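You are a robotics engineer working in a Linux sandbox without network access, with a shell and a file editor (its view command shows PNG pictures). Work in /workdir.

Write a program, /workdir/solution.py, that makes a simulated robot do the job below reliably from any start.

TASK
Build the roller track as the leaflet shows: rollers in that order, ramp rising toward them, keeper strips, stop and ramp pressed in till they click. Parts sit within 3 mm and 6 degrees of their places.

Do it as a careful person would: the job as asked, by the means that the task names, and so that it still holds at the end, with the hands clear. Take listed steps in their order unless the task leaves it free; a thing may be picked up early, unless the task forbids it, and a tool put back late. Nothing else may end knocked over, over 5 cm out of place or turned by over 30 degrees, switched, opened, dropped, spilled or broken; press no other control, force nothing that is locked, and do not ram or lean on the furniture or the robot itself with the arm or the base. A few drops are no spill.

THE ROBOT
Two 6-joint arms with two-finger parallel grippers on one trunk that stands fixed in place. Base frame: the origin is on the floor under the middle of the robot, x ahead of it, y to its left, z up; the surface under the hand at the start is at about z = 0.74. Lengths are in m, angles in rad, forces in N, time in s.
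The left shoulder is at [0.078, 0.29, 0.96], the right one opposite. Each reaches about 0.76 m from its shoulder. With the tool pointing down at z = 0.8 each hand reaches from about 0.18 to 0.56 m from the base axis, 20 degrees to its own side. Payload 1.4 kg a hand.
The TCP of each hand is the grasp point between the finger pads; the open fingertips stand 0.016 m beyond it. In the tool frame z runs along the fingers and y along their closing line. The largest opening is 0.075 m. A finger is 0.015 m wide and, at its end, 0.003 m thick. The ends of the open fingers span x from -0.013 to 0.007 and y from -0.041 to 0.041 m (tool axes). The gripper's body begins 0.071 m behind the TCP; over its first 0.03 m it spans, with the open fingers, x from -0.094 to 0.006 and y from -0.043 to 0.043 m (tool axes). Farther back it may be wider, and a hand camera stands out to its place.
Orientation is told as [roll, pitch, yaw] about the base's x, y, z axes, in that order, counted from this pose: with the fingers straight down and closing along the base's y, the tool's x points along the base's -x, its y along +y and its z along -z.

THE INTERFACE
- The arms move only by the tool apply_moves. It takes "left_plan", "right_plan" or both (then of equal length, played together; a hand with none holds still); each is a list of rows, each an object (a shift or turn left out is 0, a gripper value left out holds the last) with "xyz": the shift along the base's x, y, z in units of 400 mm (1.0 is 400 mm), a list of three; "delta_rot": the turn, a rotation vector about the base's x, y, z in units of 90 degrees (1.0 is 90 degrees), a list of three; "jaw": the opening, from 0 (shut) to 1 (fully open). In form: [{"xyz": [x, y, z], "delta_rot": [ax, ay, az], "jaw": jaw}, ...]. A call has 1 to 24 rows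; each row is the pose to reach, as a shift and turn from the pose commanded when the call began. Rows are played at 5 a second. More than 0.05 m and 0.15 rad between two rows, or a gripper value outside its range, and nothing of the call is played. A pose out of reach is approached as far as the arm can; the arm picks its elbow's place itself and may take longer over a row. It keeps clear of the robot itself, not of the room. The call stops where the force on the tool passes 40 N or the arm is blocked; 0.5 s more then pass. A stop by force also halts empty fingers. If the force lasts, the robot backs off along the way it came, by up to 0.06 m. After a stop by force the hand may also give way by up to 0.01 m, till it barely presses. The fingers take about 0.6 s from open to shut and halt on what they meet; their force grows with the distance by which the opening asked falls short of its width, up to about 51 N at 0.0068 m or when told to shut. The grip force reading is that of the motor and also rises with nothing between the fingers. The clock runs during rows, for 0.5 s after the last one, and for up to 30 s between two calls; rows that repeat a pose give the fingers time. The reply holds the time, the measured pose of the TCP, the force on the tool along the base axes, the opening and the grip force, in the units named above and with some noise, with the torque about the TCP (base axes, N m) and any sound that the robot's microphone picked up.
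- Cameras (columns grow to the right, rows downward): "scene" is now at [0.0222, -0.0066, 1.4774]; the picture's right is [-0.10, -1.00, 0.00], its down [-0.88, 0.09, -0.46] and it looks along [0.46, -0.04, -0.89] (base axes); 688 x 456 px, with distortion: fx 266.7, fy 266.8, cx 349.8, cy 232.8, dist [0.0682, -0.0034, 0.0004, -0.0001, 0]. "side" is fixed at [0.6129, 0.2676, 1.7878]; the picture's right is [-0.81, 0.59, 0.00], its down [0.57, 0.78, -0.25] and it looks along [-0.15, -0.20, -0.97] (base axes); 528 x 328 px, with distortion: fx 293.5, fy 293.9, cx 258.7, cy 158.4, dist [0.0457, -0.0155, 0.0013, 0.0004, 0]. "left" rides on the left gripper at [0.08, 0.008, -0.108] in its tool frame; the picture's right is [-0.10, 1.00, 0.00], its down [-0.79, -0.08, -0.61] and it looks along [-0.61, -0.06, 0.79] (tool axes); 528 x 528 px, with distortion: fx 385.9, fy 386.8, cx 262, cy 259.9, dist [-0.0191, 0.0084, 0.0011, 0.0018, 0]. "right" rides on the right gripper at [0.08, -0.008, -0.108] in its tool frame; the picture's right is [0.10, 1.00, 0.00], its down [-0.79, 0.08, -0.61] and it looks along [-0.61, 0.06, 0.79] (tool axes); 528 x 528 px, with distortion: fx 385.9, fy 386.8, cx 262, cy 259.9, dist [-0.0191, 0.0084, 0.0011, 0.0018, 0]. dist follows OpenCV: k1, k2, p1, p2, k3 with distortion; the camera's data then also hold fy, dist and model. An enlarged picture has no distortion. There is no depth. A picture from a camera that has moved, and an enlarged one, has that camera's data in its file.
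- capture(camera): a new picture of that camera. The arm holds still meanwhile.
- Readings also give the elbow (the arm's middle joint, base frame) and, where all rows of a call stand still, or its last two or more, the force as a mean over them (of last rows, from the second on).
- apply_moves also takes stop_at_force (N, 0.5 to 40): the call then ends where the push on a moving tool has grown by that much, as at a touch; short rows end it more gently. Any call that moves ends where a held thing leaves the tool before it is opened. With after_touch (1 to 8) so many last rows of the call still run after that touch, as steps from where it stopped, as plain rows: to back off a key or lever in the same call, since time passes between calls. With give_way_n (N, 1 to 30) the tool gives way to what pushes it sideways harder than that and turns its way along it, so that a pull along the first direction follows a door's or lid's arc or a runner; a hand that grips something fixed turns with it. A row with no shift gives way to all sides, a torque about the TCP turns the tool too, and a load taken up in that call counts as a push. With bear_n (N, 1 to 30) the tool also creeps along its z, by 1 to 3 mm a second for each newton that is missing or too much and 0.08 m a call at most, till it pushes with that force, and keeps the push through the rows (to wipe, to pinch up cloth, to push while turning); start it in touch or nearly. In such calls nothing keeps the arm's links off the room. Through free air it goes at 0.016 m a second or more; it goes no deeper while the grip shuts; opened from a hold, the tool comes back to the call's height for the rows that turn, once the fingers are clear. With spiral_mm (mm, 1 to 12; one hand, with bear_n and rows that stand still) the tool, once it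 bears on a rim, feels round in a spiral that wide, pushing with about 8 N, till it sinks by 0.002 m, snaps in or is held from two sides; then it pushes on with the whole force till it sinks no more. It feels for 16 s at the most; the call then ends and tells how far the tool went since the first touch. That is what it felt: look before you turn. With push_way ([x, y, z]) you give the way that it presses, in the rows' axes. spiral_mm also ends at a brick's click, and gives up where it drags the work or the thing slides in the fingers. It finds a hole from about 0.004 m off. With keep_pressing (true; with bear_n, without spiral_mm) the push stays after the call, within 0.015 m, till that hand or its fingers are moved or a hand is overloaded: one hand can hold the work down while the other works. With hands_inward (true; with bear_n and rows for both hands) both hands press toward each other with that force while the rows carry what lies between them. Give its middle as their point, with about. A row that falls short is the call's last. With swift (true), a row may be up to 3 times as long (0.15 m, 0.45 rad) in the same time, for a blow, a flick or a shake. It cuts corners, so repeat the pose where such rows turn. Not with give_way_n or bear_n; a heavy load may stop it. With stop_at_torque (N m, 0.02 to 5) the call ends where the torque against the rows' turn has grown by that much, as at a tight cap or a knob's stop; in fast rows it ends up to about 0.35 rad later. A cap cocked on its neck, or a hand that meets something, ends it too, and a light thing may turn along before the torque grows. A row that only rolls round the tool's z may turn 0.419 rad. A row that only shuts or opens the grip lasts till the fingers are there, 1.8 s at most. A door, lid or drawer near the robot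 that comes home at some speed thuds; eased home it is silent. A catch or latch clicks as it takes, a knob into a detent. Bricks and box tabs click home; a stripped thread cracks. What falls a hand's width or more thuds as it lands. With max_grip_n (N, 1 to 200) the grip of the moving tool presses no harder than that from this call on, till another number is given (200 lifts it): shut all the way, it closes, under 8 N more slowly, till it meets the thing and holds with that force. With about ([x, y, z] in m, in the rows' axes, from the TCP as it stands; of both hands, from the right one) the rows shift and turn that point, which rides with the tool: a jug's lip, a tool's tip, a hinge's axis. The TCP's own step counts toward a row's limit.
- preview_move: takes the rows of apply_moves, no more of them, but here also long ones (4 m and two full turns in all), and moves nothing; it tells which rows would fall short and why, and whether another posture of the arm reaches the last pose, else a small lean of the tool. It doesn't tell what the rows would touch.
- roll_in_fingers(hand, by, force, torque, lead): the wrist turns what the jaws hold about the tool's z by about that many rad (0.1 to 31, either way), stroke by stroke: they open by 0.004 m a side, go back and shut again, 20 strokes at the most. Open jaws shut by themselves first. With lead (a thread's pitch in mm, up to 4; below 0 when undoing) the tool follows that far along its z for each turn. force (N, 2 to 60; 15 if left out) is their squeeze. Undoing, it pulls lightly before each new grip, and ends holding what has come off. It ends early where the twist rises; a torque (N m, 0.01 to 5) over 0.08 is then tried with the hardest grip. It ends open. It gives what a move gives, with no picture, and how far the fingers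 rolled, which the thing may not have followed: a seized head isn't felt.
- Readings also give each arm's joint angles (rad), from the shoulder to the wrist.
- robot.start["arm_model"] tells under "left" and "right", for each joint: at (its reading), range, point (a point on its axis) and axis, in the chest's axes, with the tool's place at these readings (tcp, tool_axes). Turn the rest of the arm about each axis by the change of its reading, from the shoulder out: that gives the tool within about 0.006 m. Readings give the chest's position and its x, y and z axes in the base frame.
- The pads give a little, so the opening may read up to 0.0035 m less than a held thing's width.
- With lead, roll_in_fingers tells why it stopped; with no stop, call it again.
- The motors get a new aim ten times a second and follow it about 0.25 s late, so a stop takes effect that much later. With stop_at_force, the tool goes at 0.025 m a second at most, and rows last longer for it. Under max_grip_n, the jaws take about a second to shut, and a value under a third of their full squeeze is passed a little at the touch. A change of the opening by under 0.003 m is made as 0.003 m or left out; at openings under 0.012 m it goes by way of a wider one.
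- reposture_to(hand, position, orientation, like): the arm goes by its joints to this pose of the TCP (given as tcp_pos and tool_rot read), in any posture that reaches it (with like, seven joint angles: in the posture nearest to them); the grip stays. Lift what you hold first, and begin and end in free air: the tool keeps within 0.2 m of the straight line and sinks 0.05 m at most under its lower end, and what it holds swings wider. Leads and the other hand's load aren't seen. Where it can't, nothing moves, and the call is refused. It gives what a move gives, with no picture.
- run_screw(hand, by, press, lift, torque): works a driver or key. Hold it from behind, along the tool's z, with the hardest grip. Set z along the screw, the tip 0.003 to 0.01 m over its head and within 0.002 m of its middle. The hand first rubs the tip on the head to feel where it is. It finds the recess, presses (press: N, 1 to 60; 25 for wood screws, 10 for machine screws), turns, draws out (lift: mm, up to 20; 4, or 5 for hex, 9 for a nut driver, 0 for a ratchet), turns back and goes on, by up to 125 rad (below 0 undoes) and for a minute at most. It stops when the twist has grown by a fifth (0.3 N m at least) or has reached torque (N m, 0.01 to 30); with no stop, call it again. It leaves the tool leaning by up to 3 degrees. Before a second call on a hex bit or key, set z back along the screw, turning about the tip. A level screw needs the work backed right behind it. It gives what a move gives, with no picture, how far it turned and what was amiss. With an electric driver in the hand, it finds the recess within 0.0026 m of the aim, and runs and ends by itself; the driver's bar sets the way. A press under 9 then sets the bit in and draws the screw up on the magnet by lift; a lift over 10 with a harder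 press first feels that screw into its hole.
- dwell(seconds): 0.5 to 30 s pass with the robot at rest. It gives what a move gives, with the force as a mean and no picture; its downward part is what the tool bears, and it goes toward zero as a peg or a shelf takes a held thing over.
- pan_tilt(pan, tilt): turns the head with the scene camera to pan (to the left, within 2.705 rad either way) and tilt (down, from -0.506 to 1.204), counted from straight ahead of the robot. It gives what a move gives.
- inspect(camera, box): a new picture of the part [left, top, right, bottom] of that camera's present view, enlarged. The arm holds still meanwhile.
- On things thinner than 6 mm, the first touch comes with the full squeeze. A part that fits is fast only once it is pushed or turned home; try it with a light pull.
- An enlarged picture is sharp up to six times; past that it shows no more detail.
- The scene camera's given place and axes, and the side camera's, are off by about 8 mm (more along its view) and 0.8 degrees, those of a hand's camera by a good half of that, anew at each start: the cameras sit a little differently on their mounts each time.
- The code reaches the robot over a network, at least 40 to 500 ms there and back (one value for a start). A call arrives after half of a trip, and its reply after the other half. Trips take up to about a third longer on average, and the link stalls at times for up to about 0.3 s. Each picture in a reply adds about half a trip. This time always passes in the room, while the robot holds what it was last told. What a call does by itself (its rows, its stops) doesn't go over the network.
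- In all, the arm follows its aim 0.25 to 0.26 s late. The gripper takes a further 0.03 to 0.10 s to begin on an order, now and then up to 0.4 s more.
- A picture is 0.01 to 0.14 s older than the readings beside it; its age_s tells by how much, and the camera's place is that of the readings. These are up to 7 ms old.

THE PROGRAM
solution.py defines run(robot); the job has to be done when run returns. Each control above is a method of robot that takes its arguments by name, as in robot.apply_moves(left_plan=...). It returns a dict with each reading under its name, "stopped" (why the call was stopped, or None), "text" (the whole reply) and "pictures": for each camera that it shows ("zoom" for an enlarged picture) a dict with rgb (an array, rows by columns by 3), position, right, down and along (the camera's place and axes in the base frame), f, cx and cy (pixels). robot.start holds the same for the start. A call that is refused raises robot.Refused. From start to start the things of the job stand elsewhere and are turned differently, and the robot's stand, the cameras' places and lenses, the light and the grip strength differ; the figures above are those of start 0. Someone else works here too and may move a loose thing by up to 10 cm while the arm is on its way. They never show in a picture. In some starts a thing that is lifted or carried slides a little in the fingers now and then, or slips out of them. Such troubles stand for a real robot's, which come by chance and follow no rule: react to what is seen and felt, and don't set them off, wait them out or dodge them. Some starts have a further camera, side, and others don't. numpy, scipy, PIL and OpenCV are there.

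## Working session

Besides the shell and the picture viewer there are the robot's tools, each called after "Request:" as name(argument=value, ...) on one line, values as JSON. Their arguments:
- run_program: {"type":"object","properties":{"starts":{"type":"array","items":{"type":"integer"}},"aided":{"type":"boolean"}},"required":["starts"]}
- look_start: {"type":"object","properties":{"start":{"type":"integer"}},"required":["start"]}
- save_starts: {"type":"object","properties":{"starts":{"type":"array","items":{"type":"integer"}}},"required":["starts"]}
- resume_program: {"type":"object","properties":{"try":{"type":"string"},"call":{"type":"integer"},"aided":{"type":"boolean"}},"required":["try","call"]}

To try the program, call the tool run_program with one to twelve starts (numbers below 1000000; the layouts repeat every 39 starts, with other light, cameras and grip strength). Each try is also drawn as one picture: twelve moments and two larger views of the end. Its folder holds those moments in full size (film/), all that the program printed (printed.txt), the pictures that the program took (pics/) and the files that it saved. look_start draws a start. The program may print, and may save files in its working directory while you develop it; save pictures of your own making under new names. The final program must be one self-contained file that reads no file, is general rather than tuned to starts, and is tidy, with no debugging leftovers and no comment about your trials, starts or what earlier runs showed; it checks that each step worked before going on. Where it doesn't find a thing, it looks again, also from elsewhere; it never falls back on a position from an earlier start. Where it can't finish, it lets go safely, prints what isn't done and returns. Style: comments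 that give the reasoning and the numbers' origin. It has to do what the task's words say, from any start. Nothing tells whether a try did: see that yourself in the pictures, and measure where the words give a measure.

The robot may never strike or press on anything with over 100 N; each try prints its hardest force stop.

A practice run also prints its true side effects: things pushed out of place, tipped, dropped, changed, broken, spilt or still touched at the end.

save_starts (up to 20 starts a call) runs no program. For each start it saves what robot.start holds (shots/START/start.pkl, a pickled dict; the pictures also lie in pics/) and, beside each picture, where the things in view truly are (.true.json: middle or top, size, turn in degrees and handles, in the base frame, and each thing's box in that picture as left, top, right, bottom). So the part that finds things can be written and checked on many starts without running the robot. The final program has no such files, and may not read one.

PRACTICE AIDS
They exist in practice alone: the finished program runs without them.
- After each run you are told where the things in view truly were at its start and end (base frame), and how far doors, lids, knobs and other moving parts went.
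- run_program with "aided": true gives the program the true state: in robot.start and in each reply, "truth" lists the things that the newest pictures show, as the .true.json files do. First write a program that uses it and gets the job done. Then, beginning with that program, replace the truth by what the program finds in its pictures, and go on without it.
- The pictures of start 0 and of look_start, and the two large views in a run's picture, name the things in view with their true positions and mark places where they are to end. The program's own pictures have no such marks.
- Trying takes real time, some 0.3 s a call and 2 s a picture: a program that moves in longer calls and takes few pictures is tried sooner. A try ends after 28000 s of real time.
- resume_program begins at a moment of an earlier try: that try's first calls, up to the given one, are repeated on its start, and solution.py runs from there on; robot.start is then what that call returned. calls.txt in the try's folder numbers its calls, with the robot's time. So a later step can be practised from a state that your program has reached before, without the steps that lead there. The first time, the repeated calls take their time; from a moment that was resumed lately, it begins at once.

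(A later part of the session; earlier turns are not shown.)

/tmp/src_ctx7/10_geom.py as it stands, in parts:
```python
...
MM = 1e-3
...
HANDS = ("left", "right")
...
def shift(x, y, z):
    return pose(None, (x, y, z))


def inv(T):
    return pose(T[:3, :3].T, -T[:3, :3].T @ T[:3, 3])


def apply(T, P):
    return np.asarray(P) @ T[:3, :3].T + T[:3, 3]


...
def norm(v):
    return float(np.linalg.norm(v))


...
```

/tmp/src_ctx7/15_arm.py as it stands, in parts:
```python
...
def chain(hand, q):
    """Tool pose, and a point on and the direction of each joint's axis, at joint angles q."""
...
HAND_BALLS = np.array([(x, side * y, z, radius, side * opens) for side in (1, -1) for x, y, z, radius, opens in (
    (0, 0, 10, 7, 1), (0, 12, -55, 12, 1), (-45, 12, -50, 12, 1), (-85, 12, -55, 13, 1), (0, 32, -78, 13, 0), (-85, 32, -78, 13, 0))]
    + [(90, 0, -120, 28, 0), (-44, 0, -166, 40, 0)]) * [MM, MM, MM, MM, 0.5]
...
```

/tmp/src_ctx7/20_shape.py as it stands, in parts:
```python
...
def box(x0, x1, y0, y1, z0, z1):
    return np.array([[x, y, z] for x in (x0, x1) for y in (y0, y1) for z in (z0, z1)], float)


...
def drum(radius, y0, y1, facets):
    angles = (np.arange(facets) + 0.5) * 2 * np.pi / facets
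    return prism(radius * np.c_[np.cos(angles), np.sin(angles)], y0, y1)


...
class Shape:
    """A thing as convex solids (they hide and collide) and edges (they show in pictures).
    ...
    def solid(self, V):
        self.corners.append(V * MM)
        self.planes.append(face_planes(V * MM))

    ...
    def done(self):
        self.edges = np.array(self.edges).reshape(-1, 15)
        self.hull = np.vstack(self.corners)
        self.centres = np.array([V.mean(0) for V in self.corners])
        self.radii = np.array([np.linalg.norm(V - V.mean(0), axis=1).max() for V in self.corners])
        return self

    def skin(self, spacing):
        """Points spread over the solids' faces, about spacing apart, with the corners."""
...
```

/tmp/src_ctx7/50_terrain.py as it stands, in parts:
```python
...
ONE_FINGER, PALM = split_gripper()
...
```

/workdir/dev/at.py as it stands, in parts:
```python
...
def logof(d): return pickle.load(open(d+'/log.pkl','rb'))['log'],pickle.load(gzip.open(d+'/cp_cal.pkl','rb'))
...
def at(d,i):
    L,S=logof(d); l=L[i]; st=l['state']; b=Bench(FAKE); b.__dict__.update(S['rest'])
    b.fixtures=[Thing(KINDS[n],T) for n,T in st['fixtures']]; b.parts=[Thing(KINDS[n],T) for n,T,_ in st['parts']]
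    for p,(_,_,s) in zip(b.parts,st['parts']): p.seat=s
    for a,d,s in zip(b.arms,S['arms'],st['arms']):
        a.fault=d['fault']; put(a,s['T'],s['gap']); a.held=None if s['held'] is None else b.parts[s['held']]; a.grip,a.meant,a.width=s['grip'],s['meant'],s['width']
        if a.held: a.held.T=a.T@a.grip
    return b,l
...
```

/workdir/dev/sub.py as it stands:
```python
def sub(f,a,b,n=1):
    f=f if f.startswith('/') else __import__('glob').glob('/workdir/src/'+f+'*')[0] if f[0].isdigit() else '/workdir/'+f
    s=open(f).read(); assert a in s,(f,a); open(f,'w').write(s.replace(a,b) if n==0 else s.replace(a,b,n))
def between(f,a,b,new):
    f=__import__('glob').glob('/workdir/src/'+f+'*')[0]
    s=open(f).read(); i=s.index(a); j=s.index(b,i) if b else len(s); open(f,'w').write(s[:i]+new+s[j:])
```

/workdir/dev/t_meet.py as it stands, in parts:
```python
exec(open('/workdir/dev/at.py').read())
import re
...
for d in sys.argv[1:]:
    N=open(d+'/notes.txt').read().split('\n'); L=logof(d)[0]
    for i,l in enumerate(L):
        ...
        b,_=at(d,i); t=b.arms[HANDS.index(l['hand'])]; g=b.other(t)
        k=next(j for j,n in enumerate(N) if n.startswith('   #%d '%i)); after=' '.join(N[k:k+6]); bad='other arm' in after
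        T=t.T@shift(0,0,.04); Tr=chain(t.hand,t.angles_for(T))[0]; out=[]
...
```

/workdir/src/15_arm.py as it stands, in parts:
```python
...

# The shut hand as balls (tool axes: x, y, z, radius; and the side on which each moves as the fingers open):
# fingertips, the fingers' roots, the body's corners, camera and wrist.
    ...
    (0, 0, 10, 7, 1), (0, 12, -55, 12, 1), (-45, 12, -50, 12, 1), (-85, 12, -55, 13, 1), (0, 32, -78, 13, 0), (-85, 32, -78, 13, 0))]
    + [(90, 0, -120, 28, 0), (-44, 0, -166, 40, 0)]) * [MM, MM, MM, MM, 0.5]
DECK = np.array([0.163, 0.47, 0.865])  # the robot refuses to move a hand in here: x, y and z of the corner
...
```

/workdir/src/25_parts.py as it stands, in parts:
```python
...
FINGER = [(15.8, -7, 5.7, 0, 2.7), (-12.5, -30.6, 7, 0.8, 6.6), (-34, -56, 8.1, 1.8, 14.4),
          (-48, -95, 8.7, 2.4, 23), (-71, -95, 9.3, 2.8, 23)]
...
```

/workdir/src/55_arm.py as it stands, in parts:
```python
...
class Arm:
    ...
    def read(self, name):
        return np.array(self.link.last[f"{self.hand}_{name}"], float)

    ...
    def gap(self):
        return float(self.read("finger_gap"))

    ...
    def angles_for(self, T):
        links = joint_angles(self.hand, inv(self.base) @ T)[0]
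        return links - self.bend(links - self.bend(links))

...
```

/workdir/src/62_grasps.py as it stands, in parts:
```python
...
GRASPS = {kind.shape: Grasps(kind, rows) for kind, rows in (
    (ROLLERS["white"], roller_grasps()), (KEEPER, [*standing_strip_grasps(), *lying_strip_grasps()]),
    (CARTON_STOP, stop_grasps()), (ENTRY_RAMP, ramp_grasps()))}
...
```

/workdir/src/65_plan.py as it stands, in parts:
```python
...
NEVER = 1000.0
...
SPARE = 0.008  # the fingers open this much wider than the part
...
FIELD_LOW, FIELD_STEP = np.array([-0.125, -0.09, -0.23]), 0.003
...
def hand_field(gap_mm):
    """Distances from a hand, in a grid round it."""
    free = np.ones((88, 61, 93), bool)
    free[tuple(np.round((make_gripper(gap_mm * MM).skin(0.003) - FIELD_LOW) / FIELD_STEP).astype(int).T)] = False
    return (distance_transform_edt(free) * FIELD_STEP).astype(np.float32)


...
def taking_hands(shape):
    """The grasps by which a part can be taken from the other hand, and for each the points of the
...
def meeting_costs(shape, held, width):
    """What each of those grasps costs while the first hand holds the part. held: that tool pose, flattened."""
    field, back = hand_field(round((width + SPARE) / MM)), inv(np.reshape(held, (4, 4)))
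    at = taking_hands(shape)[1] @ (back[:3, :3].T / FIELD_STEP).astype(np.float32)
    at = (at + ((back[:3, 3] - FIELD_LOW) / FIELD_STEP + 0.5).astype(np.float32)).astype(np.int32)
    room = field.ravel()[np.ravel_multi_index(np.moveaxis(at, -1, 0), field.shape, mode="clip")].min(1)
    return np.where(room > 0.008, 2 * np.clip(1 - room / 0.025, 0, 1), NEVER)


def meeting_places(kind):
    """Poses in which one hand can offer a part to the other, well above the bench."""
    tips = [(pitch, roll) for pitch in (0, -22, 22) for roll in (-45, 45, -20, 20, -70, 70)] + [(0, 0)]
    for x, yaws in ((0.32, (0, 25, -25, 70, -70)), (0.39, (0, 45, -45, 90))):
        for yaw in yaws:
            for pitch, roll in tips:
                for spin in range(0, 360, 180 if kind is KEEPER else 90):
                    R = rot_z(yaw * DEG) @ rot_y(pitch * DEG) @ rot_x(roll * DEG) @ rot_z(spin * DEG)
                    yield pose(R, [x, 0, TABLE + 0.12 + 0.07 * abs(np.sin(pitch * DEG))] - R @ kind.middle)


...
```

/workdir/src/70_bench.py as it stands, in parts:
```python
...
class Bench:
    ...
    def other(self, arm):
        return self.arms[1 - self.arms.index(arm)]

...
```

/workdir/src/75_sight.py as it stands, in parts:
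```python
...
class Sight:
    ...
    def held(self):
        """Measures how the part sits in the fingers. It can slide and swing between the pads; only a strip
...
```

```bash
cd /workdir && cat src/25_parts.py src/62_grasps.py src/50_terrain.py
```

```text
# The parts' sizes, in mm, are measured from enlarged pictures of them.
# Channel frame: origin on the mat under its middle, the arrow points along -x.
NOTCHES = (np.arange(8) - 3.5) * 52


def make_channel():
    s = Shape()
    s.solid(box(-240, 240, -34, 34, 0, 3))
    top = [(-240, 32)]
    for x in NOTCHES:
        top += [(x - 6, 32), (x - 3.4, 29), (x - 3.4, 22), (x + 3.4, 22), (x + 3.4, 29), (x + 6, 32)]
    top.append((240, 32))
    ends = [[(-240, 0), (-240, 32)]]
    for x in NOTCHES:
        ends += [[(x - 3.4, 0), (x - 3.4, 29), (x - 6, 32)], [(x + 3.4, 0), (x + 3.4, 29), (x + 6, 32)]]
    ends.append([(240, 0), (240, 32)])
    for k in (1, -1):
        s.solid(np.array([[x, k * y, z] for x in (-240, 240)
                          for y, z in ((31, 0), (31, 11), (32.4, 14), (34, 14), (34, 0))], float))
        s.solid(box(-240, 240, 22 * k, 25 * k, 0, 22))
        for a, b in zip(ends[::2], ends[1::2]):
            s.solid(prism(a + b, 22 * k, 25 * k))
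        for y in (22 * k, 25 * k):
            # Short edges are all that fixes the place along the channel, so they weigh more.
            for (x0, z0), (x1, z1) in zip(top, top[1:]):
                s.line((x0, y, z0), (x1, y, z1), 1.0 if abs(x1 - x0) > 10 else 2.0)
            s.line((-240, y, 3), (240, y, 3), 0.6)
        for x, z in top:
            s.line((x, 22 * k, z), (x, 25 * k, z), 2.0)
        s.line((-240, 34 * k, 14), (240, 34 * k, 14))
        s.line((-240, 32.4 * k, 14), (240, 32.4 * k, 14), 0.4)
        s.line((-240, 34 * k, 0), (240, 34 * k, 0), 0.3)
        for x in (-206, 0, 206):  # roofed blocks in the groove; a strip goes between two of them
            s.solid(prism([(x - 2, 0), (x - 2, 17), (x, 21), (x + 2, 17), (x + 2, 0)], 25 * k, 31 * k))
        for x in (-240, 240):
            s.path([(x, k * y, z) for y, z in ((34, 0), (34, 14), (32.4, 14))])
            s.path([(x, k * y, z) for y, z in ((31, 3), (25, 3), (25, 32))], 2.0)
            s.line((x, 22 * k, 32), (x, 22 * k, 24), 2.0)
    for x0 in (-240, -213, 204, 237):
        s.solid(box(x0, x0 + 3, -22, 22, 0, 24))
        for x in (x0, x0 + 3):
            s.line((x, -22, 24), (x, 22, 24), 1.5)
            s.line((x, -22, 3), (x, 22, 3), 1.0 if abs(x) < 240 else 0.0)
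    s.path([(-200, -15, 3.2), (-200, 15, 3.2), (-80.3, 15, 3.2), (-80.3, -15, 3.2), (-200, -15, 3.2)])
    return s.done()


def make_roller():
    """Origin in its middle, axle along y."""
    s = Shape()
    s.body(drum(18.08, -20, 20, 24), 1.0, 0.3)
    s.solid(drum(7, -21.5, 21.5, 8))
    s.body(drum(3, -24, 24, 8), 0.0, 0.3)
    return s.done()


def make_strip():
    """Origin under the middle of the web, length along x, head up."""
    s = Shape()
    s.body(box(-101, 101, -2.6, 2.6, 0, 30), 0.9, 0.4)
    s.body(box(-101, 101, -6.6, 6.6, 30, 38), 0.9, 0.4)
    s.edges = [np.r_[e[:13], e[13:] * (1 if abs(e[3] - e[0]) > 0.1 else 3)] for e in s.edges]
    return s.done()


def make_stop():
    """Origin under the middle of the foot; a rubber pad on each face."""
    s = Shape()
    s.body(box(-11.5, 11.5, -21.6, 21.6, 0, 29.2), 0.5, 0.4)
    # The head's lower edges don't show against the foot.
    s.body(box(-9.5, 9.5, -25, 25, 29.2, 70), 3.6, 0.2, lambda a, b: max(a[2], b[2]) > 30)
    s.solid(box(-10.4, 10.4, -17, 17, 45.6, 64))
    for x in (-10.4, 10.4):
        s.path([(x, y, z) for y, z in ((-17, 45.6), (17, 45.6), (17, 64), (-17, 64), (-17, 45.6))], 0.7)
    s.edges = [np.r_[e[:13], e[13:] * (1.5 if abs(e[3] - e[0]) > 0.005 else 1)] for e in s.edges]
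    return s.done()


def make_ramp():
    """Origin under its middle, the high side facing -x."""
    s = Shape()
    s.body(prism([(-14.6, 0), (14.6, 0), (14.6, 29.7), (-14.6, 41)], -21.6, 21.6), 0.7, 0.35)
    return s.done()


RACK_SEATS = [(x, 0, 23) for x in (-99, -33, 33, 99)]
HOLDER_SLOTS = (-25, 25)


def make_rack(full):
    """The rollers lie across it."""
    s = Shape()
    s.body(box(-130, 130, -36.1, 36.1, 0, 4), 0.8, 0.2)
    for k in (1, -1):
        s.body(box(-115, 115, 22 * k, 27 * k, 4, 26), 0.0, 0.3)
    for seat in RACK_SEATS * full:
        s.body(drum(18.08, -20, 20, 24) + seat, 1.0, 0.2)
    return s.done()


def make_holder():
    s = Shape()
    s.body(box(-42.2, 42.2, -85.3, 85.3, 0, 4), 0.8, 0.2)
    for x in HOLDER_SLOTS:
        for j, k in ((1, 1), (1, -1), (-1, 1), (-1, -1)):
            s.body(box(x + 3.4 * j, x + 8.8 * j, 54 * k, 66 * k, 4, 15.5), 0.7, 0.4)
    return s.done()


CHANNEL, ROLLER, STRIP, STOP, RAMP = make_channel(), make_roller(), make_strip(), make_stop(), make_ramp()
RACK, FULL_RACK, HOLDER = make_rack(False), make_rack(True), make_holder()

# A finger's sections in the tool frame: z, x from, x to, y from, y to (y from the pad's plane).
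FINGER = [(15.8, -7, 5.7, 0, 2.7), (-12.5, -30.6, 7, 0.8, 6.6), (-34, -56, 8.1, 1.8, 14.4),
          (-48, -95, 8.7, 2.4, 23), (-71, -95, 9.3, 2.8, 23)]
TIP = FINGER[0][0] * MM
FULL_GAP = 0.075


def make_gripper(gap):
    """Fingers, body, motor and camera. Its edges are the fingers' outline as their own camera sees it."""
    s = Shape()
    g = gap / 2 / MM
    for k in (1, -1):
        cuts = [[[x, k * (g + y), z] for x in (x0, x1) for y in (y0, y1)] for z, x0, x1, y0, y1 in FINGER]
        for a, b in zip(cuts, cuts[1:]):
            s.solid(np.array(a + b))
        s.path([(x, k * (g + y), z) for x, y, z in ((-7, 0, 15.8), (5.7, 0, 15.8), (5.7, 2.7, 15.8))], 2.0)
        s.path([(x, k * (g + y), z) for x, y, z in ((5.7, 2.7, 15.8), (7, 6.6, -12.5), (9.1, 22.1, -55.3))])
        s.path([(x, k * (g + y), z) for x, y, z in ((-7, 0, 15.8), (-30.6, 0.8, -12.5), (-39, 1.3, -22.6))])
    s.solid(box(-95, 9, -43, 43, -88, -61))
    s.solid(drum(32, -200, -88, 8)[:, [0, 2, 1]] - [44, 0, 0])
    s.solid(box(9, 108, -22, 22, -140, -98))  # the camera on its rod
    return s.done()


# ---------------------------------------------------------------- ways to hold a part

X, Y = np.eye(3)[:2]


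def tool_on(point, closing, approach, tilt=0, depth=0):
    """A tool pose whose fingers lie over a point and end `depth` beyond it (mm), tilted about the closing line."""
    approach = rot(closing * tilt * DEG) @ approach
    return pose(np.c_[np.cross(closing, approach), closing, approach], (point + depth * approach) * MM - TIP * approach)


def grasp(held, width, cost, at=None, span=None):
    """held: the tool's pose in the part's frame, with the part flat to the pads and `width` mm wide.
    A grasp from askew begins `at` another pose, where the part spans more. cost: how poor a hold it is."""
    return held, width * MM, cost, held if at is None else at, (span or width) * MM


def fits_hand(kind, held, width):
    """Whether the part keeps off the palm, and touches the fingers only where they are to take it."""
    P = apply(inv(held), kind.skin[::4])
    beside = np.c_[P[:, 0], np.abs(P[:, 1]) - width / 2, P[:, 2]]
    return PALM.gap(P[::2]).min() > 0.006 and ONE_FINGER.gap(beside[beside[:, 1] > MM]).min(initial=1.0) > 0


class Grasps:
    """A table of grasps, each also with the hand turned half round, and on each of the part's twins."""

    def __init__(self, kind, rows):
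        table = [(twin @ held @ flip, width, cost, twin @ at @ flip, span)
                 for held, width, cost, at, span in rows for flip in EITHER_WAY
                 if fits_hand(kind, held @ flip, width) for twin in kind.twins]
        keys = np.round([np.r_[row[3][:3].ravel(), row[1]] for row in table], 5) + 0.0
        table = [table[i] for i in np.unique(keys, axis=0, return_index=True)[1]]
        self.held, self.width, self.cost, self.at, self.span = [np.array(column) for column in zip(*table)]
        self.square = np.abs(self.at - self.held).max((1, 2)) < 0.03
        if kind is CARTON_STOP:  # the camera can't tell how it has swung if it sees it from straight above or below
            self.cost += 3 * (np.abs(unit((self.held @ MOUNTS["left"])[:, :3, 3] - kind.middle)[:, 2]) > 0.93)


def roller_grasps():
    """By its end faces, above the hubs. That centres it in the one direction in which it fits tightly."""
    for above, cost in ((9.5, 0), (11.5, 0.6)):
        yield grasp(tool_on(above * UP, Y, -UP), 40, cost)


def standing_strip_grasps():
    """Across the head, at the places that come to lie between two rollers."""
    for x in (0, 52, -52):
        for tilt in range(-30, 31, 10):
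            for depth, lean in ((8.5, 0), (6, 0), (6, 10), (6, 20)):
                point, R = np.array([x, 0, 38 - depth]), rot_x(lean * DEG)
                cost = (tilt / 30) ** 2 + abs(x) / 100 + (8.5 - depth) / 3 + lean / 4
                yield grasp(tool_on(point, Y, -UP, tilt), 13.2, cost, tool_on(point, R @ Y, R @ -UP, tilt), 13.2 + lean / 8)


def lying_strip_grasps():
    """From the head's top to the web's edge, or to the step under the head.

    Many strips lie beyond the reach of an upright hand. Fingertips that end at different heights
    lean the hand; and a tilted hand that comes from askew turns the strip toward the robot.
    """
    ways = [(0, web, head, (web + 2) / 2 * (web > -2) + (head + 1) / 4 * (head > -1))
            for web, head in ((-3, -3), (-1.5, -1.5), (-1.2, -5), (0.3, -5), (-1.2, 1.5), (0.3, 0.3))]
    ways += [(30, 3, 3 - 8 * np.tan(lean * DEG), 4 + lean / 10) for lean in (15, 25, 33, 40)]
    for x in range(-80, 81, 20):
        for tilt in (0, -15, 15, -30, 30, 45, -45):
            for z, low, top, cost in ways:
                # A tilted fingertip ends in a corner, 6 mm from its middle.
                tip = np.array([x, (low + top) / 2 + 6 * np.sin(abs(tilt) * DEG), (38 + z) / 2])
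                closing = unit([0, top - low, 38 - z])
                axes = np.array([closing, np.cross(closing, -X)])
                for askew in (0, 15, 28)[:3 if abs(tilt) >= 30 and top > 0 and z == 0 else 1]:
                    R = rot_y(-askew * np.sign(tilt) * DEG)
                    yield grasp(tool_on(tip, *axes, tilt), 38 - z, cost + (tilt / 30) ** 2 + (x / 70) ** 2 + askew / 3,
                                tool_on(tip, *axes @ R.T, tilt),
                                (38 - z) / np.cos(askew * DEG) + 24 * np.tan(askew * DEG))


def stop_grasps():
    for tilt in range(0, 181, 15):
        for z in (50, 60):
            yield grasp(tool_on(z * UP, Y, -UP, tilt, 7), 50, 0.3 + (z - 50) / 30)
        if tilt >= 90:
            yield grasp(tool_on(12 * UP, Y, -UP, tilt, 7), 43.2, 0.8)
    for tilt in range(0, 91, 15):
        yield grasp(tool_on(56 * UP, X, -UP, tilt, 7), 20.8, 0)


def ramp_grasps():
    for tilt in range(-180, 180, 15):
        for point, cost in (((0, 0, 18), 0), ((-3, 0, 29), 0.4), ((0, 0, 10), 0.4)):
            yield grasp(tool_on(np.array(point), Y, -UP, tilt, 6), 43.2, cost)
        for z, cost in ((18, 0), (26, 0.4)):
            yield grasp(tool_on(z * UP, X, -UP, tilt, 5), 29.2, cost)


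GRASPS = {kind.shape: Grasps(kind, rows) for kind, rows in (
    (ROLLERS["white"], roller_grasps()), (KEEPER, [*standing_strip_grasps(), *lying_strip_grasps()]),
    (CARTON_STOP, stop_grasps()), (ENTRY_RAMP, ramp_grasps()))}


class Fitting:
    """How a part goes into its seat, by heights over that seat (mm). rim: where it can first catch;
    drop: where it is let go; deep: from here on it finds its way alone; top: where it is pressed."""

    def __init__(self, rim, drop, deep, top=0.0):
        self.rim, self.drop, self.deep, self.top = np.array([rim, drop, deep, top]) * MM


FITS = {ROLLER: Fitting(14, 0, 2.5), STRIP: Fitting(29, 5, 9, 39), STOP: Fitting(29, 4, 12, 71), RAMP: Fitting(29, 10, 14, 40.5)}


# ---------------------------------------------------------------- room to move

GRID = (round(np.ptp(VIEW_X) / MM), round(np.ptp(VIEW_Y) / MM))  # rows and columns, 1 mm each
MARGINS = np.array([0, 1, 2, 3, 5, 8]) * MM
TALL = 0.3  # the cards' and the folding rule's height


def cell(P):
    """Row and column of the height maps for points of the base frame."""
    return tuple(np.clip(((limits[1] - P[..., k]) / MM + 0.5).astype(np.int32), 0, GRID[k] - 1)
                 for k, limits in enumerate((VIEW_X, VIEW_Y)))


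def raise_to(heights, shape, T):
    """Raises a height map to the top of a shape."""
    for V, E in zip(shape.corners, shape.planes):
        V, N = apply(T, V), E[:, :3] @ T[:3, :3].T
        d = E[:, 3] - N @ T[:3, 3]
        rows, cols = cell(V)
        r0, c0 = rows.min(), cols.min()
        patch = heights[r0:rows.max() + 1, c0:cols.max() + 1]
        corners = np.c_[cols - c0, rows - r0].astype(np.int32)
        r, c = np.nonzero(cv2.fillConvexPoly(np.zeros(patch.shape, np.uint8), cv2.convexHull(corners), 1))
        xy = np.c_[VIEW_X[1] - (r + r0) * MM, VIEW_Y[1] - (c + c0) * MM]
        roof = N[:, 2] > 0.2
        top = np.min(-(xy @ N[roof, :2].T + d[roof]) / N[roof, 2], axis=1, initial=V[:, 2].max())
        patch[r, c] = np.maximum(patch[r, c], top)
    return heights


def on_grid(view, image):
    """An image that goes with a view from above, laid on the grid of the height maps."""
    u = np.array([[0, 0], [800, 0], [0, 800], [800, 800]], np.float32)
    cells = (np.array([VIEW_Y[1], VIEW_X[1]]) - view.ground(u, TABLE)[:, 1::-1]) / MM
    warp = cv2.getPerspectiveTransform(u, cells.astype(np.float32))
    return cv2.warpPerspective(image.astype(np.float32), warp, GRID[::-1], flags=cv2.INTER_NEAREST)


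def tall_things(view, area, cards, things):
    """Height map of the cards, which lean back, and of whatever else stands on the far half of the mat."""
    paper = np.zeros_like(area)
    for card in cards:
        cv2.fillConvexPoly(paper, card, 1)
    other = cv2.morphologyEx((area & ~view.paint("mat") & ~cover(view, things, 8)).astype(np.uint8),
                             cv2.MORPH_OPEN, disc(7))
    other[round((VIEW_X[1] - 0.45) / MM):] = 0
    heights = np.maximum(other * TALL, np.minimum(4 * MM * cv2.distanceTransform(paper, cv2.DIST_L2, 3), TALL))
    heights = on_grid(view, heights)
    return np.where(heights > 0, heights + TABLE, 0).astype(np.float32)


class Terrain:
    """Heights of what is on the mat, grown by each of the MARGINS. A hand that is clear of a
    height map is clear of it on the whole way straight down, too."""

    def __init__(self, tall, things):
        heights = tall.copy()
        for t in things:
            raise_to(heights, t.shape, t.T)
        self.maps = np.stack([cv2.dilate(heights, disc(2 * round(m / MM) + 1)) + 0.6 * m for m in MARGINS], -1)

    def room(self, P):
        """How many of the MARGINS each point keeps."""
        return (P[..., 2:] > self.maps[cell(P)]).sum(-1)

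    def shortfall(self, P):
        """How far points must rise to be clear of the mat and of things, by the widest margin."""
        return float(np.max(np.maximum(self.maps[cell(P) + (-1,)], TABLE) - P[..., 2]))


def split_gripper():
    """The +y finger, from its pad's plane, and the hand without its fingers."""
    shut = make_gripper(0.0)
    rest, finger = Shape(), Shape()
    for V in shut.corners:
        (finger if V[:, 1].min() >= 0 else rest if V[:, 1].max() > 0 else Shape()).solid(V / MM)
    return finger.done(), rest.done()


ONE_FINGER, PALM = split_gripper()
FINE, ROUGH, BODY_POINTS = ONE_FINGER.skin(0.002), ONE_FINGER.skin(0.006), PALM.skin(0.012)
FINGER_POINTS = np.vstack([FINE[FINE[:, 2] > 0.004], ROUGH[ROUGH[:, 2] <= 0.004]])  # dense near the tip


def finger_points(gap):
    one = FINGER_POINTS + np.multiply.outer(np.asarray(gap) / 2, [0, 1, 0])[..., None, :]
    return np.concatenate([one, one * [1, -1, 1]], -2)


def hand_points(gap):
    return np.vstack([finger_points(gap), BODY_POINTS])
```

```bash
cd /workdir && cat dev/at.py; cat > dev/t_meet2.py <<'EOF'
exec(open('/workdir/dev/at.py').read())
def pieces(gap):
    out={}
    s=Shape(); g=gap/2/MM
    for k in (1,-1):
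        cuts = [[[x, k * (g + y), z] for x in (x0, x1) for y in (y0, y1)] for z, x0, x1, y0, y1 in FINGER]
        for a,b in list(zip(cuts,cuts[1:]))[:2]: s.solid(np.array(a+b))
    out['fin']=s.done()
    s=Shape()
    for k in (1,-1):
        cuts = [[[x, k * (g + y), z] for x in (x0, x1) for y in (y0, y1)] for z, x0, x1, y0, y1 in FINGER]
        for a,b in list(zip(cuts,cuts[1:]))[2:]: s.solid(np.array(a+b))
    s.solid(box(-95, 9, -43, 43, -88, -61)); out['body']=s.done()
    s=Shape(); s.solid(drum(32, -200, -88, 8)[:, [0, 2, 1]] - [44, 0, 0]); out['mot']=s.done()
    s=Shape(); s.solid(box(9, 108, -22, 22, -140, -98)); out['cam']=s.done()
    return out
def table(A,ga,B,gb):
    pa,pb=pieces(ga),pieces(gb); r=[]
    for a in pa:
        P=apply(inv(B)@A,pa[a].skin(.006))
        for b in pb: r.append((pb[b].gap(P).min()*1e3,a+'-'+b))
    return ' '.join('%s %.0f'%(n,d) for d,n in sorted(r)[:4])
for d in sys.argv[1:]:
    N=open(d+'/notes.txt').read().split('\n'); L=logof(d)[0]
    for i,l in enumerate(L):
        if l['tag']!='offered': continue
        b,_=at(d,i); t=b.arms[HANDS.index(l['hand'])]; g=b.other(t)
        k=next(j for j,n in enumerate(N) if n.startswith('   #%d '%i)); after=' '.join(N[k:k+6]); bad='other arm' in after
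        T=t.T@shift(0,0,.04); Tr=chain(t.hand,t.angles_for(T))[0]
        print(d[9:],i,g.held.kind.name[:4],'BAD' if bad else 'ok ',table(Tr,t.gap-.024,g.reading,g.gap+.016),'| rel',np.round((inv(g.reading)@Tr)[:3,3]*1e3),np.round((inv(g.reading)@Tr)[:3,2],1),np.round((inv(g.reading)@Tr)[:3,0],1))
EOF
python3 dev/t_meet2.py runs/035_start{4,5,6,7,9,10,13,14,15,17,36} 2>&1 | cut -c1-170
```

```text
# exec: at(dir,idx) -> bench as it was at that kept picture (offline)
exec(open('/workdir/dev/lib.py').read())
import gzip,functools
NOTES=[]; LOG=[{}]
def note(*a): NOTES.append(' '.join(str(x) for x in a))
def keep(*a,**k): pass
def mmdeg(T): return np.round(log_pose(T)*([1e3]*3+[1/DEG]*3),1)
def describe(k,i):
    g=GRASPS[k.shape]; H=g.held[i]; A=g.at[i]
    return 'w%.0f tip%s dir%s lean%.0f'%(g.width[i]*1e3,np.round(apply(H,[0,0,TIP])*1e3).astype(int),np.round(H[:3,2],2),apart(A,H)[1]/DEG)
class Fake:
    Refused=KeyError
    def __init__(s): s.start=dict(pickle.load(open('/workdir/shots/0/start.pkl','rb')))
FAKE=Fake()
@functools.lru_cache(2)
def logof(d): return pickle.load(open(d+'/log.pkl','rb'))['log'],pickle.load(gzip.open(d+'/cp_cal.pkl','rb'))
def put(a,T,gap):
    R=chain(a.hand,a.angles_for(T))[0]; L=a.link.last=dict(a.link.last)
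    L[a.hand+'_tcp_pos']=R[:3,3]; L[a.hand+'_tool_rot']=Rotation.from_matrix(R[:3,:3]@DOWN.T).as_euler('xyz'); L[a.hand+'_finger_gap']=gap; a.aim=R
def at(d,i):
    L,S=logof(d); l=L[i]; st=l['state']; b=Bench(FAKE); b.__dict__.update(S['rest'])
    b.fixtures=[Thing(KINDS[n],T) for n,T in st['fixtures']]; b.parts=[Thing(KINDS[n],T) for n,T,_ in st['parts']]
    for p,(_,_,s) in zip(b.parts,st['parts']): p.seat=s
    for a,d,s in zip(b.arms,S['arms'],st['arms']):
        a.fault=d['fault']; put(a,s['T'],s['gap']); a.held=None if s['held'] is None else b.parts[s['held']]; a.grip,a.meant,a.width=s['grip'],s['meant'],s['width']
        if a.held: a.held.T=a.T@a.grip
    return b,l
def sight(b,l):
    a=b.arms[HANDS.index(l['hand'])]; p=unkeep(l); a.look=lambda rows=None:p
    return Sight(b,a)
start4 80 keep ok  fin-fin 14 body-fin 18 body-body 27 fin-body 38 | rel [-70. -15.  42.] [0. 1. 0.] [-1.   0.   0.3]
start4 89 keep ok  fin-fin 32 body-body 40 body-fin 40 fin-body 42 | rel [ 78. -31.  34.] [-0.1  1.  -0.1] [1.  0.1 0.2]
start4 98 stop ok  fin-fin 9 fin-body 24 body-body 30 body-fin 31 | rel [ 4. -2. 12.] [-1.   0.1  0. ] [-0.1 -1.   0. ]
start4 109 ramp ok  fin-fin 11 fin-body 16 body-body 42 body-fin 43 | rel [18. -0.  3.] [-1.  0.  0.] [-0. -1.  0.]
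start5 76 keep ok  body-fin 17 fin-fin 18 body-body 24 fin-body 43 | rel [-83.  12.  46.] [ 0. -1.  0.] [-1.  -0.   0.3]
start5 85 keep ok  body-body 19 body-fin 25 fin-fin 27 fin-body 29 | rel [86. 25. 23.] [ 0. -1.  0.] [1.  0.  0.3]
start5 93 keep ok  body-body 38 body-fin 39 fin-body 39 fin-fin 40 | rel [57. 28.  9.] [ 0. -1. -0.] [-1. -0.  0.]
start5 112 stop ok  fin-fin 15 fin-body 17 body-body 42 body-fin 42 | rel [ 16. -11.  -1.] [-1.  -0.  -0.1] [ 0. -1.  0.]
start5 124 ramp ok  fin-fin 7 fin-body 18 body-body 31 body-fin 31 | rel [ 5. -4.  8.] [-1.  0. -0.] [-0. -1.  0.]
start6 89 keep ok  body-fin 32 fin-fin 32 fin-body 40 body-body 40 | rel [-68.  25.  19.] [-0.1 -1.  -0.2] [ 1.  -0.1  0.1]
start6 104 keep ok  fin-fin 17 body-fin 24 body-body 34 fin-body 49 | rel [-64.  17.  46.] [ 0.  -1.  -0.1] [-1.  -0.   0.3]
start6 113 stop ok  fin-fin 31 fin-body 32 body-cam 62 fin-mot 76 | rel [ 54. -11.   3.] [-1.   0.1 -0.1] [-0.1 -1.   0. ]
start6 123 ramp ok  fin-fin 13 fin-body 33 body-fin 36 body-body 49 | rel [-15.  -1.  23.] [ 0.8 -0.3 -0.5] [ 0.3  0.9 -0.1]
start7 85 keep ok  fin-fin 16 body-fin 24 body-body 27 fin-body 47 | rel [-39. -20.  68.] [0.1 1.  0. ] [-0.7  0.   0.7]
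start7 96 keep ok  fin-fin 8 body-fin 31 fin-body 35 body-body 36 | rel [18. 15. 23.] [ 0. -1.  0.] [-0.9 -0.  -0.3]
start7 100 keep ok  body-body 23 body-fin 26 fin-body 28 fin-fin 29 | rel [ 48. -17.   5.] [0.1 1.  0.3] [-1.   0.   0.1]
start7 104 keep ok  fin-fin 23 body-body 23 fin-body 24 body-fin 29 | rel [63. -9.  6.] [-0.4  0.9  0.2] [0.9 0.4 0. ]
start7 113 stop ok  fin-fin 15 fin-body 42 body-body 47 body-fin 48 | rel [-40.  -6.  25.] [ 1.  -0.  -0.3] [ 0.  1. -0.]
start7 122 ramp ok  fin-fin 8 fin-body 13 body-cam 29 mot-cam 30 | rel [23.  6. -1.] [-1.  -0.   0.3] [ 0. -1.  0.]
start9 70 keep ok  body-body 16 body-fin 19 fin-body 20 fin-fin 20 | rel [45. 24. -1.] [ 0.2 -1.   0.1] [-1.  -0.2  0.1]
start9 81 keep ok  body-cam 38 fin-body 48 fin-fin 48 mot-cam 48 | rel [66.  9.  6.] [-0.4 -0.9  0.3] [-0.9  0.4 -0.1]
start9 85 keep BAD mot-cam 9 body-cam 9 body-fin 46 body-body 46 | rel [92.  7. 43.] [-0.7 -0.1  0.7] [ 0.7 -0.   0.7]
start10 77 keep ok  body-body 37 body-fin 38 fin-body 39 fin-fin 39 | rel [53. -2. 18.] [-0. -1.  0.] [-1.  0. -0.]
start10 85 keep ok  fin-fin 45 body-fin 52 body-body 61 fin-body 68 | rel [-48. -19.  52.] [ 0.2  1.  -0.1] [ 0.8 -0.2 -0.5]
start10 94 stop ok  fin-body 29 fin-fin 29 body-cam 53 mot-cam 67 | rel [52. -4.  0.] [-1.  0.  0.] [-0. -1.  0.]
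start10 103 ramp ok  fin-fin 6 fin-body 25 body-fin 26 body-body 29 | rel [-19.  -0.  12.] [ 0.9 -0.  -0.3] [0. 1. 0.]
start13 77 keep ok  body-body 26 body-fin 28 fin-body 29 fin-fin 29 | rel [ 51. -24.  -6.] [ 0.1  1.  -0.1] [-1.   0.1  0.1]
start13 85 keep ok  cam-body 31 cam-fin 43 body-body 43 body-fin 44 | rel [ 63. -29.  14.] [ 0.  -1.   0.1] [-1. -0.  0.]
start13 106 ramp ok  fin-fin 9 fin-body 9 body-body 15 body-fin 16 | rel [ -2.   9. -14.] [-1.  -0.2  0.2] [-0.2  1.  -0.1]
start14 83 keep ok  body-fin 40 fin-fin 43 body-body 44 fin-body 50 | rel [103. -24.  44.] [-0.1  1.  -0.1] [1.  0.1 0.2]
start14 98 ramp ok  fin-fin 11 body-fin 22 fin-body 27 body-body 38 | rel [-5.  5. 16.] [ 0.8 -0.3 -0.5] [ 0.3  1.  -0.1]
start15 76 keep ok  body-fin 18 fin-fin 19 body-body 24 fin-body 31 | rel [-58.  14.  20.] [-0.2 -1.   0. ] [ 0.9 -0.2 -0.3]
start15 84 keep ok  body-body 26 body-fin 27 fin-body 28 fin-fin 28 | rel [ 44. -16.   5.] [-0.  1.  0.] [-1. -0.  0.]
start15 93 keep ok  body-fin 22 fin-fin 24 body-body 24 fin-body 29 | rel [42. -8. 10.] [-0.   1.  -0.1] [-1.   0.   0.2]
start15 119 stop ok  fin-fin 15 fin-body 27 body-body 30 body-fin 36 | rel [-44.   0.  10.] [ 0.9  0.3 -0.2] [ 0.3 -1.  -0.1]
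start15 128 ramp ok  fin-fin 4 fin-body 4 body-cam 25 mot-cam 27 | rel [14.  4. -9.] [-1.  -0.   0.2] [ 0. -1.  0.]
start17 78 keep ok  fin-fin 17 body-body 24 body-fin 28 fin-body 35 | rel [-46.  22.  54.] [ 0.1 -1.  -0. ] [-0.7 -0.1  0.7]
start17 91 stop ok  fin-fin 23 fin-body 37 body-fin 67 body-body 71 | rel [48. -2. 20.] [-1.   0.1 -0.3] [0.  1.  0.1]
start17 103 ramp ok  fin-fin 10 fin-body 11 body-cam 24 mot-cam 29 | rel [20.  3. -4.] [-0.9  0.2  0.3] [-0.2 -1.   0.1]
start36 74 keep ok  fin-fin 26 body-body 27 fin-body 33 body-fin 33 | rel [-90.  33.  32.] [ 0. -1.  0.] [-0.9 -0.   0.3]
start36 82 keep ok  fin-fin 14 body-fin 28 fin-body 29 body-body 29 | rel [52. 29. 15.] [-0.  -1.   0.1] [ 1.  -0.  -0.1]
start36 94 keep ok  body-body 25 fin-fin 31 body-fin 33 fin-body 40 | rel [-65.  33.  64.] [ 0.2 -1.   0.1] [-0.6 -0.   0.8]
start36 104 keep ok  body-body 57 cam-body 70 fin-fin 71 fin-body 73 | rel [-96.  -1.  46.] [ 0.6 -0.8 -0.1] [ 0.8  0.6 -0.3]
start36 108 keep BAD mot-cam 15 body-cam 18 body-body 50 body-fin 51 | rel [98.  7. 53.] [-0.7 -0.1  0.7] [ 0.7 -0.   0.7]
```

```bash
cd /workdir && cat > dev/t_meet3.py <<'EOF'
exec(open('/workdir/dev/at.py').read())
out=[]
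for d in sys.argv[1:]:
    N=open(d+'/notes.txt').read().split('\n'); L=logof(d)[0]
    for i,l in enumerate(L):
        if l['tag']!='offered': continue
        b,_=at(d,i); t=b.arms[HANDS.index(l['hand'])]; g=b.other(t)
        k=next(j for j,n in enumerate(N) if n.startswith('   #%d '%i)); after=' '.join(N[k:k+6]); bad='other arm' in after
        T=t.T@shift(0,0,.04); Tr=chain(t.hand,t.angles_for(T))[0]; r=[]
        for A,B in ((T,g.T),(Tr,g.reading)):
            c=HAND_BALLS[12,:3]; P=PALM.skin(.004)
            r.append(min(norm(P-apply(inv(A)@B,c),axis=1).min() if 0 else np.linalg.norm(P-apply(inv(A)@B,c),axis=1).min(),np.linalg.norm(P-apply(inv(B)@A,c),axis=1).min())*1e3)
        out.append((r[0],r[1],d[9:],i,g.held.kind.name[:4],bad))
for o in sorted(out)[:12]: print('%.0f %.0f'%o[:2],o[2:])
EOF
python3 dev/t_meet3.py runs/035_start{4,5,6,7,9,10,13,14,15,17,36} 2>&1 | cut -c1-170; cat dev/sub.py; cat dev/dbg.py dev/x_run.py
```

```text
45 33 ('start9', 85, 'keep', True)
46 42 ('start36', 108, 'keep', True)
59 53 ('start7', 122, 'ramp', False)
59 50 ('start17', 103, 'ramp', False)
60 49 ('start13', 106, 'ramp', False)
64 48 ('start15', 128, 'ramp', False)
84 80 ('start9', 81, 'keep', False)
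85 85 ('start5', 124, 'ramp', False)
86 77 ('start4', 109, 'ramp', False)
86 89 ('start4', 98, 'stop', False)
88 80 ('start5', 112, 'stop', False)
89 92 ('start7', 100, 'keep', False)
def sub(f,a,b,n=1):
    f=f if f.startswith('/') else __import__('glob').glob('/workdir/src/'+f+'*')[0] if f[0].isdigit() else '/workdir/'+f
    s=open(f).read(); assert a in s,(f,a); open(f,'w').write(s.replace(a,b) if n==0 else s.replace(a,b,n))
def between(f,a,b,new):
    f=__import__('glob').glob('/workdir/src/'+f+'*')[0]
    s=open(f).read(); i=s.index(a); j=s.index(b,i) if b else len(s); open(f,'w').write(s[:i]+new+s[j:])
import pickle,traceback,time
np.set_printoptions(precision=4,suppress=True,linewidth=200)
LOG=[]; NOTES=[]; HOOK={}; CNT=[None]
KINDS={k.name:k for k in list(ROLLERS.values())+[KEEPER,CARTON_STOP,ENTRY_RAMP,TRACK,ROLLER_RACK,STRIP_HOLDER]}
def note(*a):
    NOTES.append(' '.join(str(x) for x in a)); open('notes.txt','a').write(NOTES[-1]+'\n')
def keep(tag,pic,arm=None,**k):
    if tag not in('cal',): note('   #%d'%len(LOG),tag,'call',CNT[0] and CNT[0].n)
    LOG.append(dict(tag=tag,rgb=cv2.imencode('.png',pic.rgb)[1],f=pic.f,c=pic.c,dist=pic.dist,at=pic.at,gap=arm and arm.gap,mount=arm and arm.mount,state=state(),hand=arm and arm.hand,truth=CNT[0] and CNT[0].truth,**k))
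def dump(**k): pickle.dump(dict(log=LOG,**k),open('log.pkl','wb'))
def mmdeg(T): return np.round(log_pose(T)*([1e3]*3+[1/DEG]*3),1)
def describe(k,i):
    g=GRASPS[k.shape]; H=g.held[i]; A=g.at[i]
    return 'w%.0f tip%s dir%s lean%.0f'%(g.width[i]*1e3,np.round(apply(H,[0,0,TIP])*1e3).astype(int),np.round(H[:3,2],2),apart(A,H)[1]/DEG)
class Counter:
    def __init__(s,robot,n=0): s.r=robot; s.n=n; s.start=robot.start; s.Refused=robot.Refused; s.truth=None; CNT[0]=s
    def __getattr__(s,name):
        def f(**k):
            s.n+=1; r=getattr(s.r,name)(**k); s.truth=r.get('truth',s.truth)
            extra=[l for l in r.get('text','').split('\n') if name not in('capture','inspect') and not l.startswith(('time_s','left_','right_','chest','head ')) and l.strip()]
            extra=[l for l in extra if not l.startswith(('Played','truth')) and 'joints allow' not in l and not l.startswith('stops so far')]
            if extra: note('   >>',s.n,name,' | '.join(extra)[:300])
            return r
        return f
def checkpoint(b,tag):
    b.link.call('dwell',seconds=0.5); n=CNT[0].n
    pk=lambda t:(t.kind.name,t.T,t.score,{k:v for k,v in t.__dict__.items() if k not in('kind','shape','T','score')})
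    S=dict(n=n,arms=[dict({k:v for k,v in a.__dict__.items() if k not in('link','held')},held=b.parts.index(a.held) if a.held else None) for a in b.arms],
           fixtures=[pk(t) for t in b.fixtures],parts=[pk(t) for t in b.parts],rest={k:v for k,v in b.__dict__.items() if k not in('link','arms','fixtures','parts')})
    import gzip; pickle.dump(S,gzip.open('cp_%s.pkl'%tag,'wb',1)); note('CHECKPOINT',tag,'call',n,'t',b.link.last['time_s'])
def restore(robot,f):
    import gzip; S=pickle.load(gzip.open(f,'rb')); b=Bench(Counter(robot,S['n'])); b.__dict__.update(S['rest'])
    def un(t): x=Thing(KINDS[t[0]],t[1],t[2]); x.__dict__.update(t[3]); return x
    b.fixtures=[un(t) for t in S['fixtures']]; b.parts=[un(t) for t in S['parts']]
    for a,d in zip(b.arms,S['arms']): a.__dict__.update(d); a.lag=LAG.copy(); a.held=None if d['held'] is None else b.parts[d['held']]
    return b
def truth(name,near=None):
    T=[t for t in CNT[0].truth or [] if name in t['name']]
    if near is not None and T: T=[min(T,key=lambda t:norm(np.subtract(t['centre'],near)))]
    return [(t['centre'],t['yaw'],t['tilt']) for t in T]
_init=Bench.__init__
def _bi(b,robot): _init(b,robot); HOOK['b']=b
Bench.__init__=_bi
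def state():
    b=HOOK.get('b')
    return b and dict(fixtures=[(t.kind.name,t.T) for t in b.fixtures],parts=[(t.kind.name,t.T,t.seat) for t in b.parts],
        arms=[dict(T=a.T,gap=a.gap,mount=a.mount,held=b.parts.index(a.held) if a.held in b.parts else None,grip=a.grip,meant=a.meant,width=a.width) for a in b.arms])
_run=run
def run(robot):
    t0=time.time(); c=Counter(robot)
    try: _run(c)
    except Exception: note(traceback.format_exc()); print('CRASH')
    finally: print('troubles',sum(n.startswith('TROUBLE') for n in NOTES),'real %.0f cpu %.0f'%(time.time()-t0,time.process_time())); dump()
```

```bash
cd /workdir && python3 - <<'EOF'
exec(open('dev/sub.py').read())
between('65','''    field, back = hand_field(round''','''def meeting_places''','''    field, back = hand_field(round((width + SPARE) / MM)), inv(np.reshape(held, (4, 4)))
    takers, points = taking_hands(shape)
    at = points @ (back[:3, :3].T / FIELD_STEP).astype(np.float32)
    at = (at + ((back[:3, 3] - FIELD_LOW) / FIELD_STEP + 0.5).astype(np.float32)).astype(np.int32)
    room = field.ravel()[np.ravel_multi_index(np.moveaxis(at, -1, 0), field.shape, mode="clip")].min(1)
    # The robot refuses to move once the middle of one camera is within about 45 mm of the other hand.
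    T = back @ GRASPS[shape].at[takers]
    cameras = T[:, :3, :3] @ CAMERA + T[:, :3, 3], np.einsum("ni,nij->nj", CAMERA - T[:, :3, 3], T[:, :3, :3])
    room = np.minimum(room, np.minimum(*map(PALM.gap, cameras)) - 0.048)
    return np.where(room > 0.008, 2 * np.clip(1 - room / 0.025, 0, 1), NEVER)


''')
sub('15','''# The shut hand as balls''','''CAMERA = np.array([90, 0, -120]) * MM  # the middle of its housing, in tool axes
# The shut hand as balls''')
sub('15','[(90, 0, -120, 28, 0),','[(*CAMERA / MM, 28, 0),')
EOF
grep -n -A8 "def gap" src/20_shape.py; grep -n -m1 -B30 "not where it was" runs/035_start11/notes.txt | cut -c1-260
```

```text
98:    def gap(self, P):
99-        """Distance of each point from the shape (a lower bound near edges; below 0 inside)."""
100-        return np.min([(P @ E[:, :3].T + E[:, 3]).max(1) for E in self.planes], axis=0)
101-
92- held 0.62 gap 39.2 [-1.5  0.1  1.8 -0.  -0.   0. ]
93-   #32 held call 175
94- channel 0.77 [-0.8 -0.1 -0.3  0.1 -0.  -0.1]
95-   sink 8 [ 0.8 -0.4  8.1] [-0.2  0.1 -0.1]
96-   sink 1 [0.2 0.2 0.5] [0.1 0.8 0.2]
97-inserted 0
98- channel 0.74 [-0.3  0.5  0.3  0.1  0.1 -0.1]
99- sits red roller [0.54] [-0.1  0.4  0.  -0.2  0.  -0.1]
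100-   #33 sits call 181
101-SEATED red roller t 362 [([0.406, 0.047, 0.765], 86.0, 11)] [([0.397, -0.083, 0.756], -94.0, 0)]
102-pick blue roller right cost 0.8 [0.407 0.004 0.765] w40 tip[ 0  0 12] dir[ 0.  0. -1.] lean0
103-  settle right 0 [ 0.9  0.1 -0.9] 0.13
104- loose blue roller [0.67 0.65] [0.  0.6 0.9] [-1.4  1.3 -1.5] up 89.4
105-   #34 loose call 185
106-  settle right 0 [-0.8  0.3  0.9] 0.16
107- down [-0.9 -0.4 -2.1] [ 0.6 -0.3  0.6] open 60
108- gap 38.9 of 40.0 force 50
109- held 0.74 gap 38.9 [-1.2 -0.1 -0.3  0.   0.  -0. ]
110-   #35 held call 191
111-next goal cost 0.1 [ 0.393 -0.254  0.765]
112-   >> 193 apply_moves stopped in row 6 (right hand): the held thing left the tool; the commanded pose is now the measured one
113-TROUBLE stopped in row 6 (right hand): the held thing left the tool; the commanded pose is now the measured one
114- regained [-0.2  0.3  0.1  0.  -0.  -0.1]
115- channel again [0.82 0.82 0.65 0.62] [ 0.5 -0.   0.  -0.  -0.   0.1]
116- review [('red*', 0.9), ('kee', 0.83), ('kee', 0.64), ('kee', 0.67), ('kee', 0.91), ('blu+', 0.39), ('red', 0.91), ('whi+', 0.95), ('whi+', 0.94), ('whi+', 0.94), ('whi', 0.87), ('whi+', 0.93), ('sto', 0.8), ('ram', 0.85)]
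117-   #36 view call 207
118-pick blue roller right cost 0.8 [ 0.401 -0.099  0.765] w40 tip[ 0  0 12] dir[ 0.  0. -1.] lean0
119-  settle right 0 [ 0.8 -0.3  0.6] 0.19
120- loose blue roller [0.01 0.28] [ -0.6 -10.5  18.4] [-2.3 12.   5.1] up 79.5
121-   #37 loose call 212
122:TROUBLE the blue roller is not where it was
```

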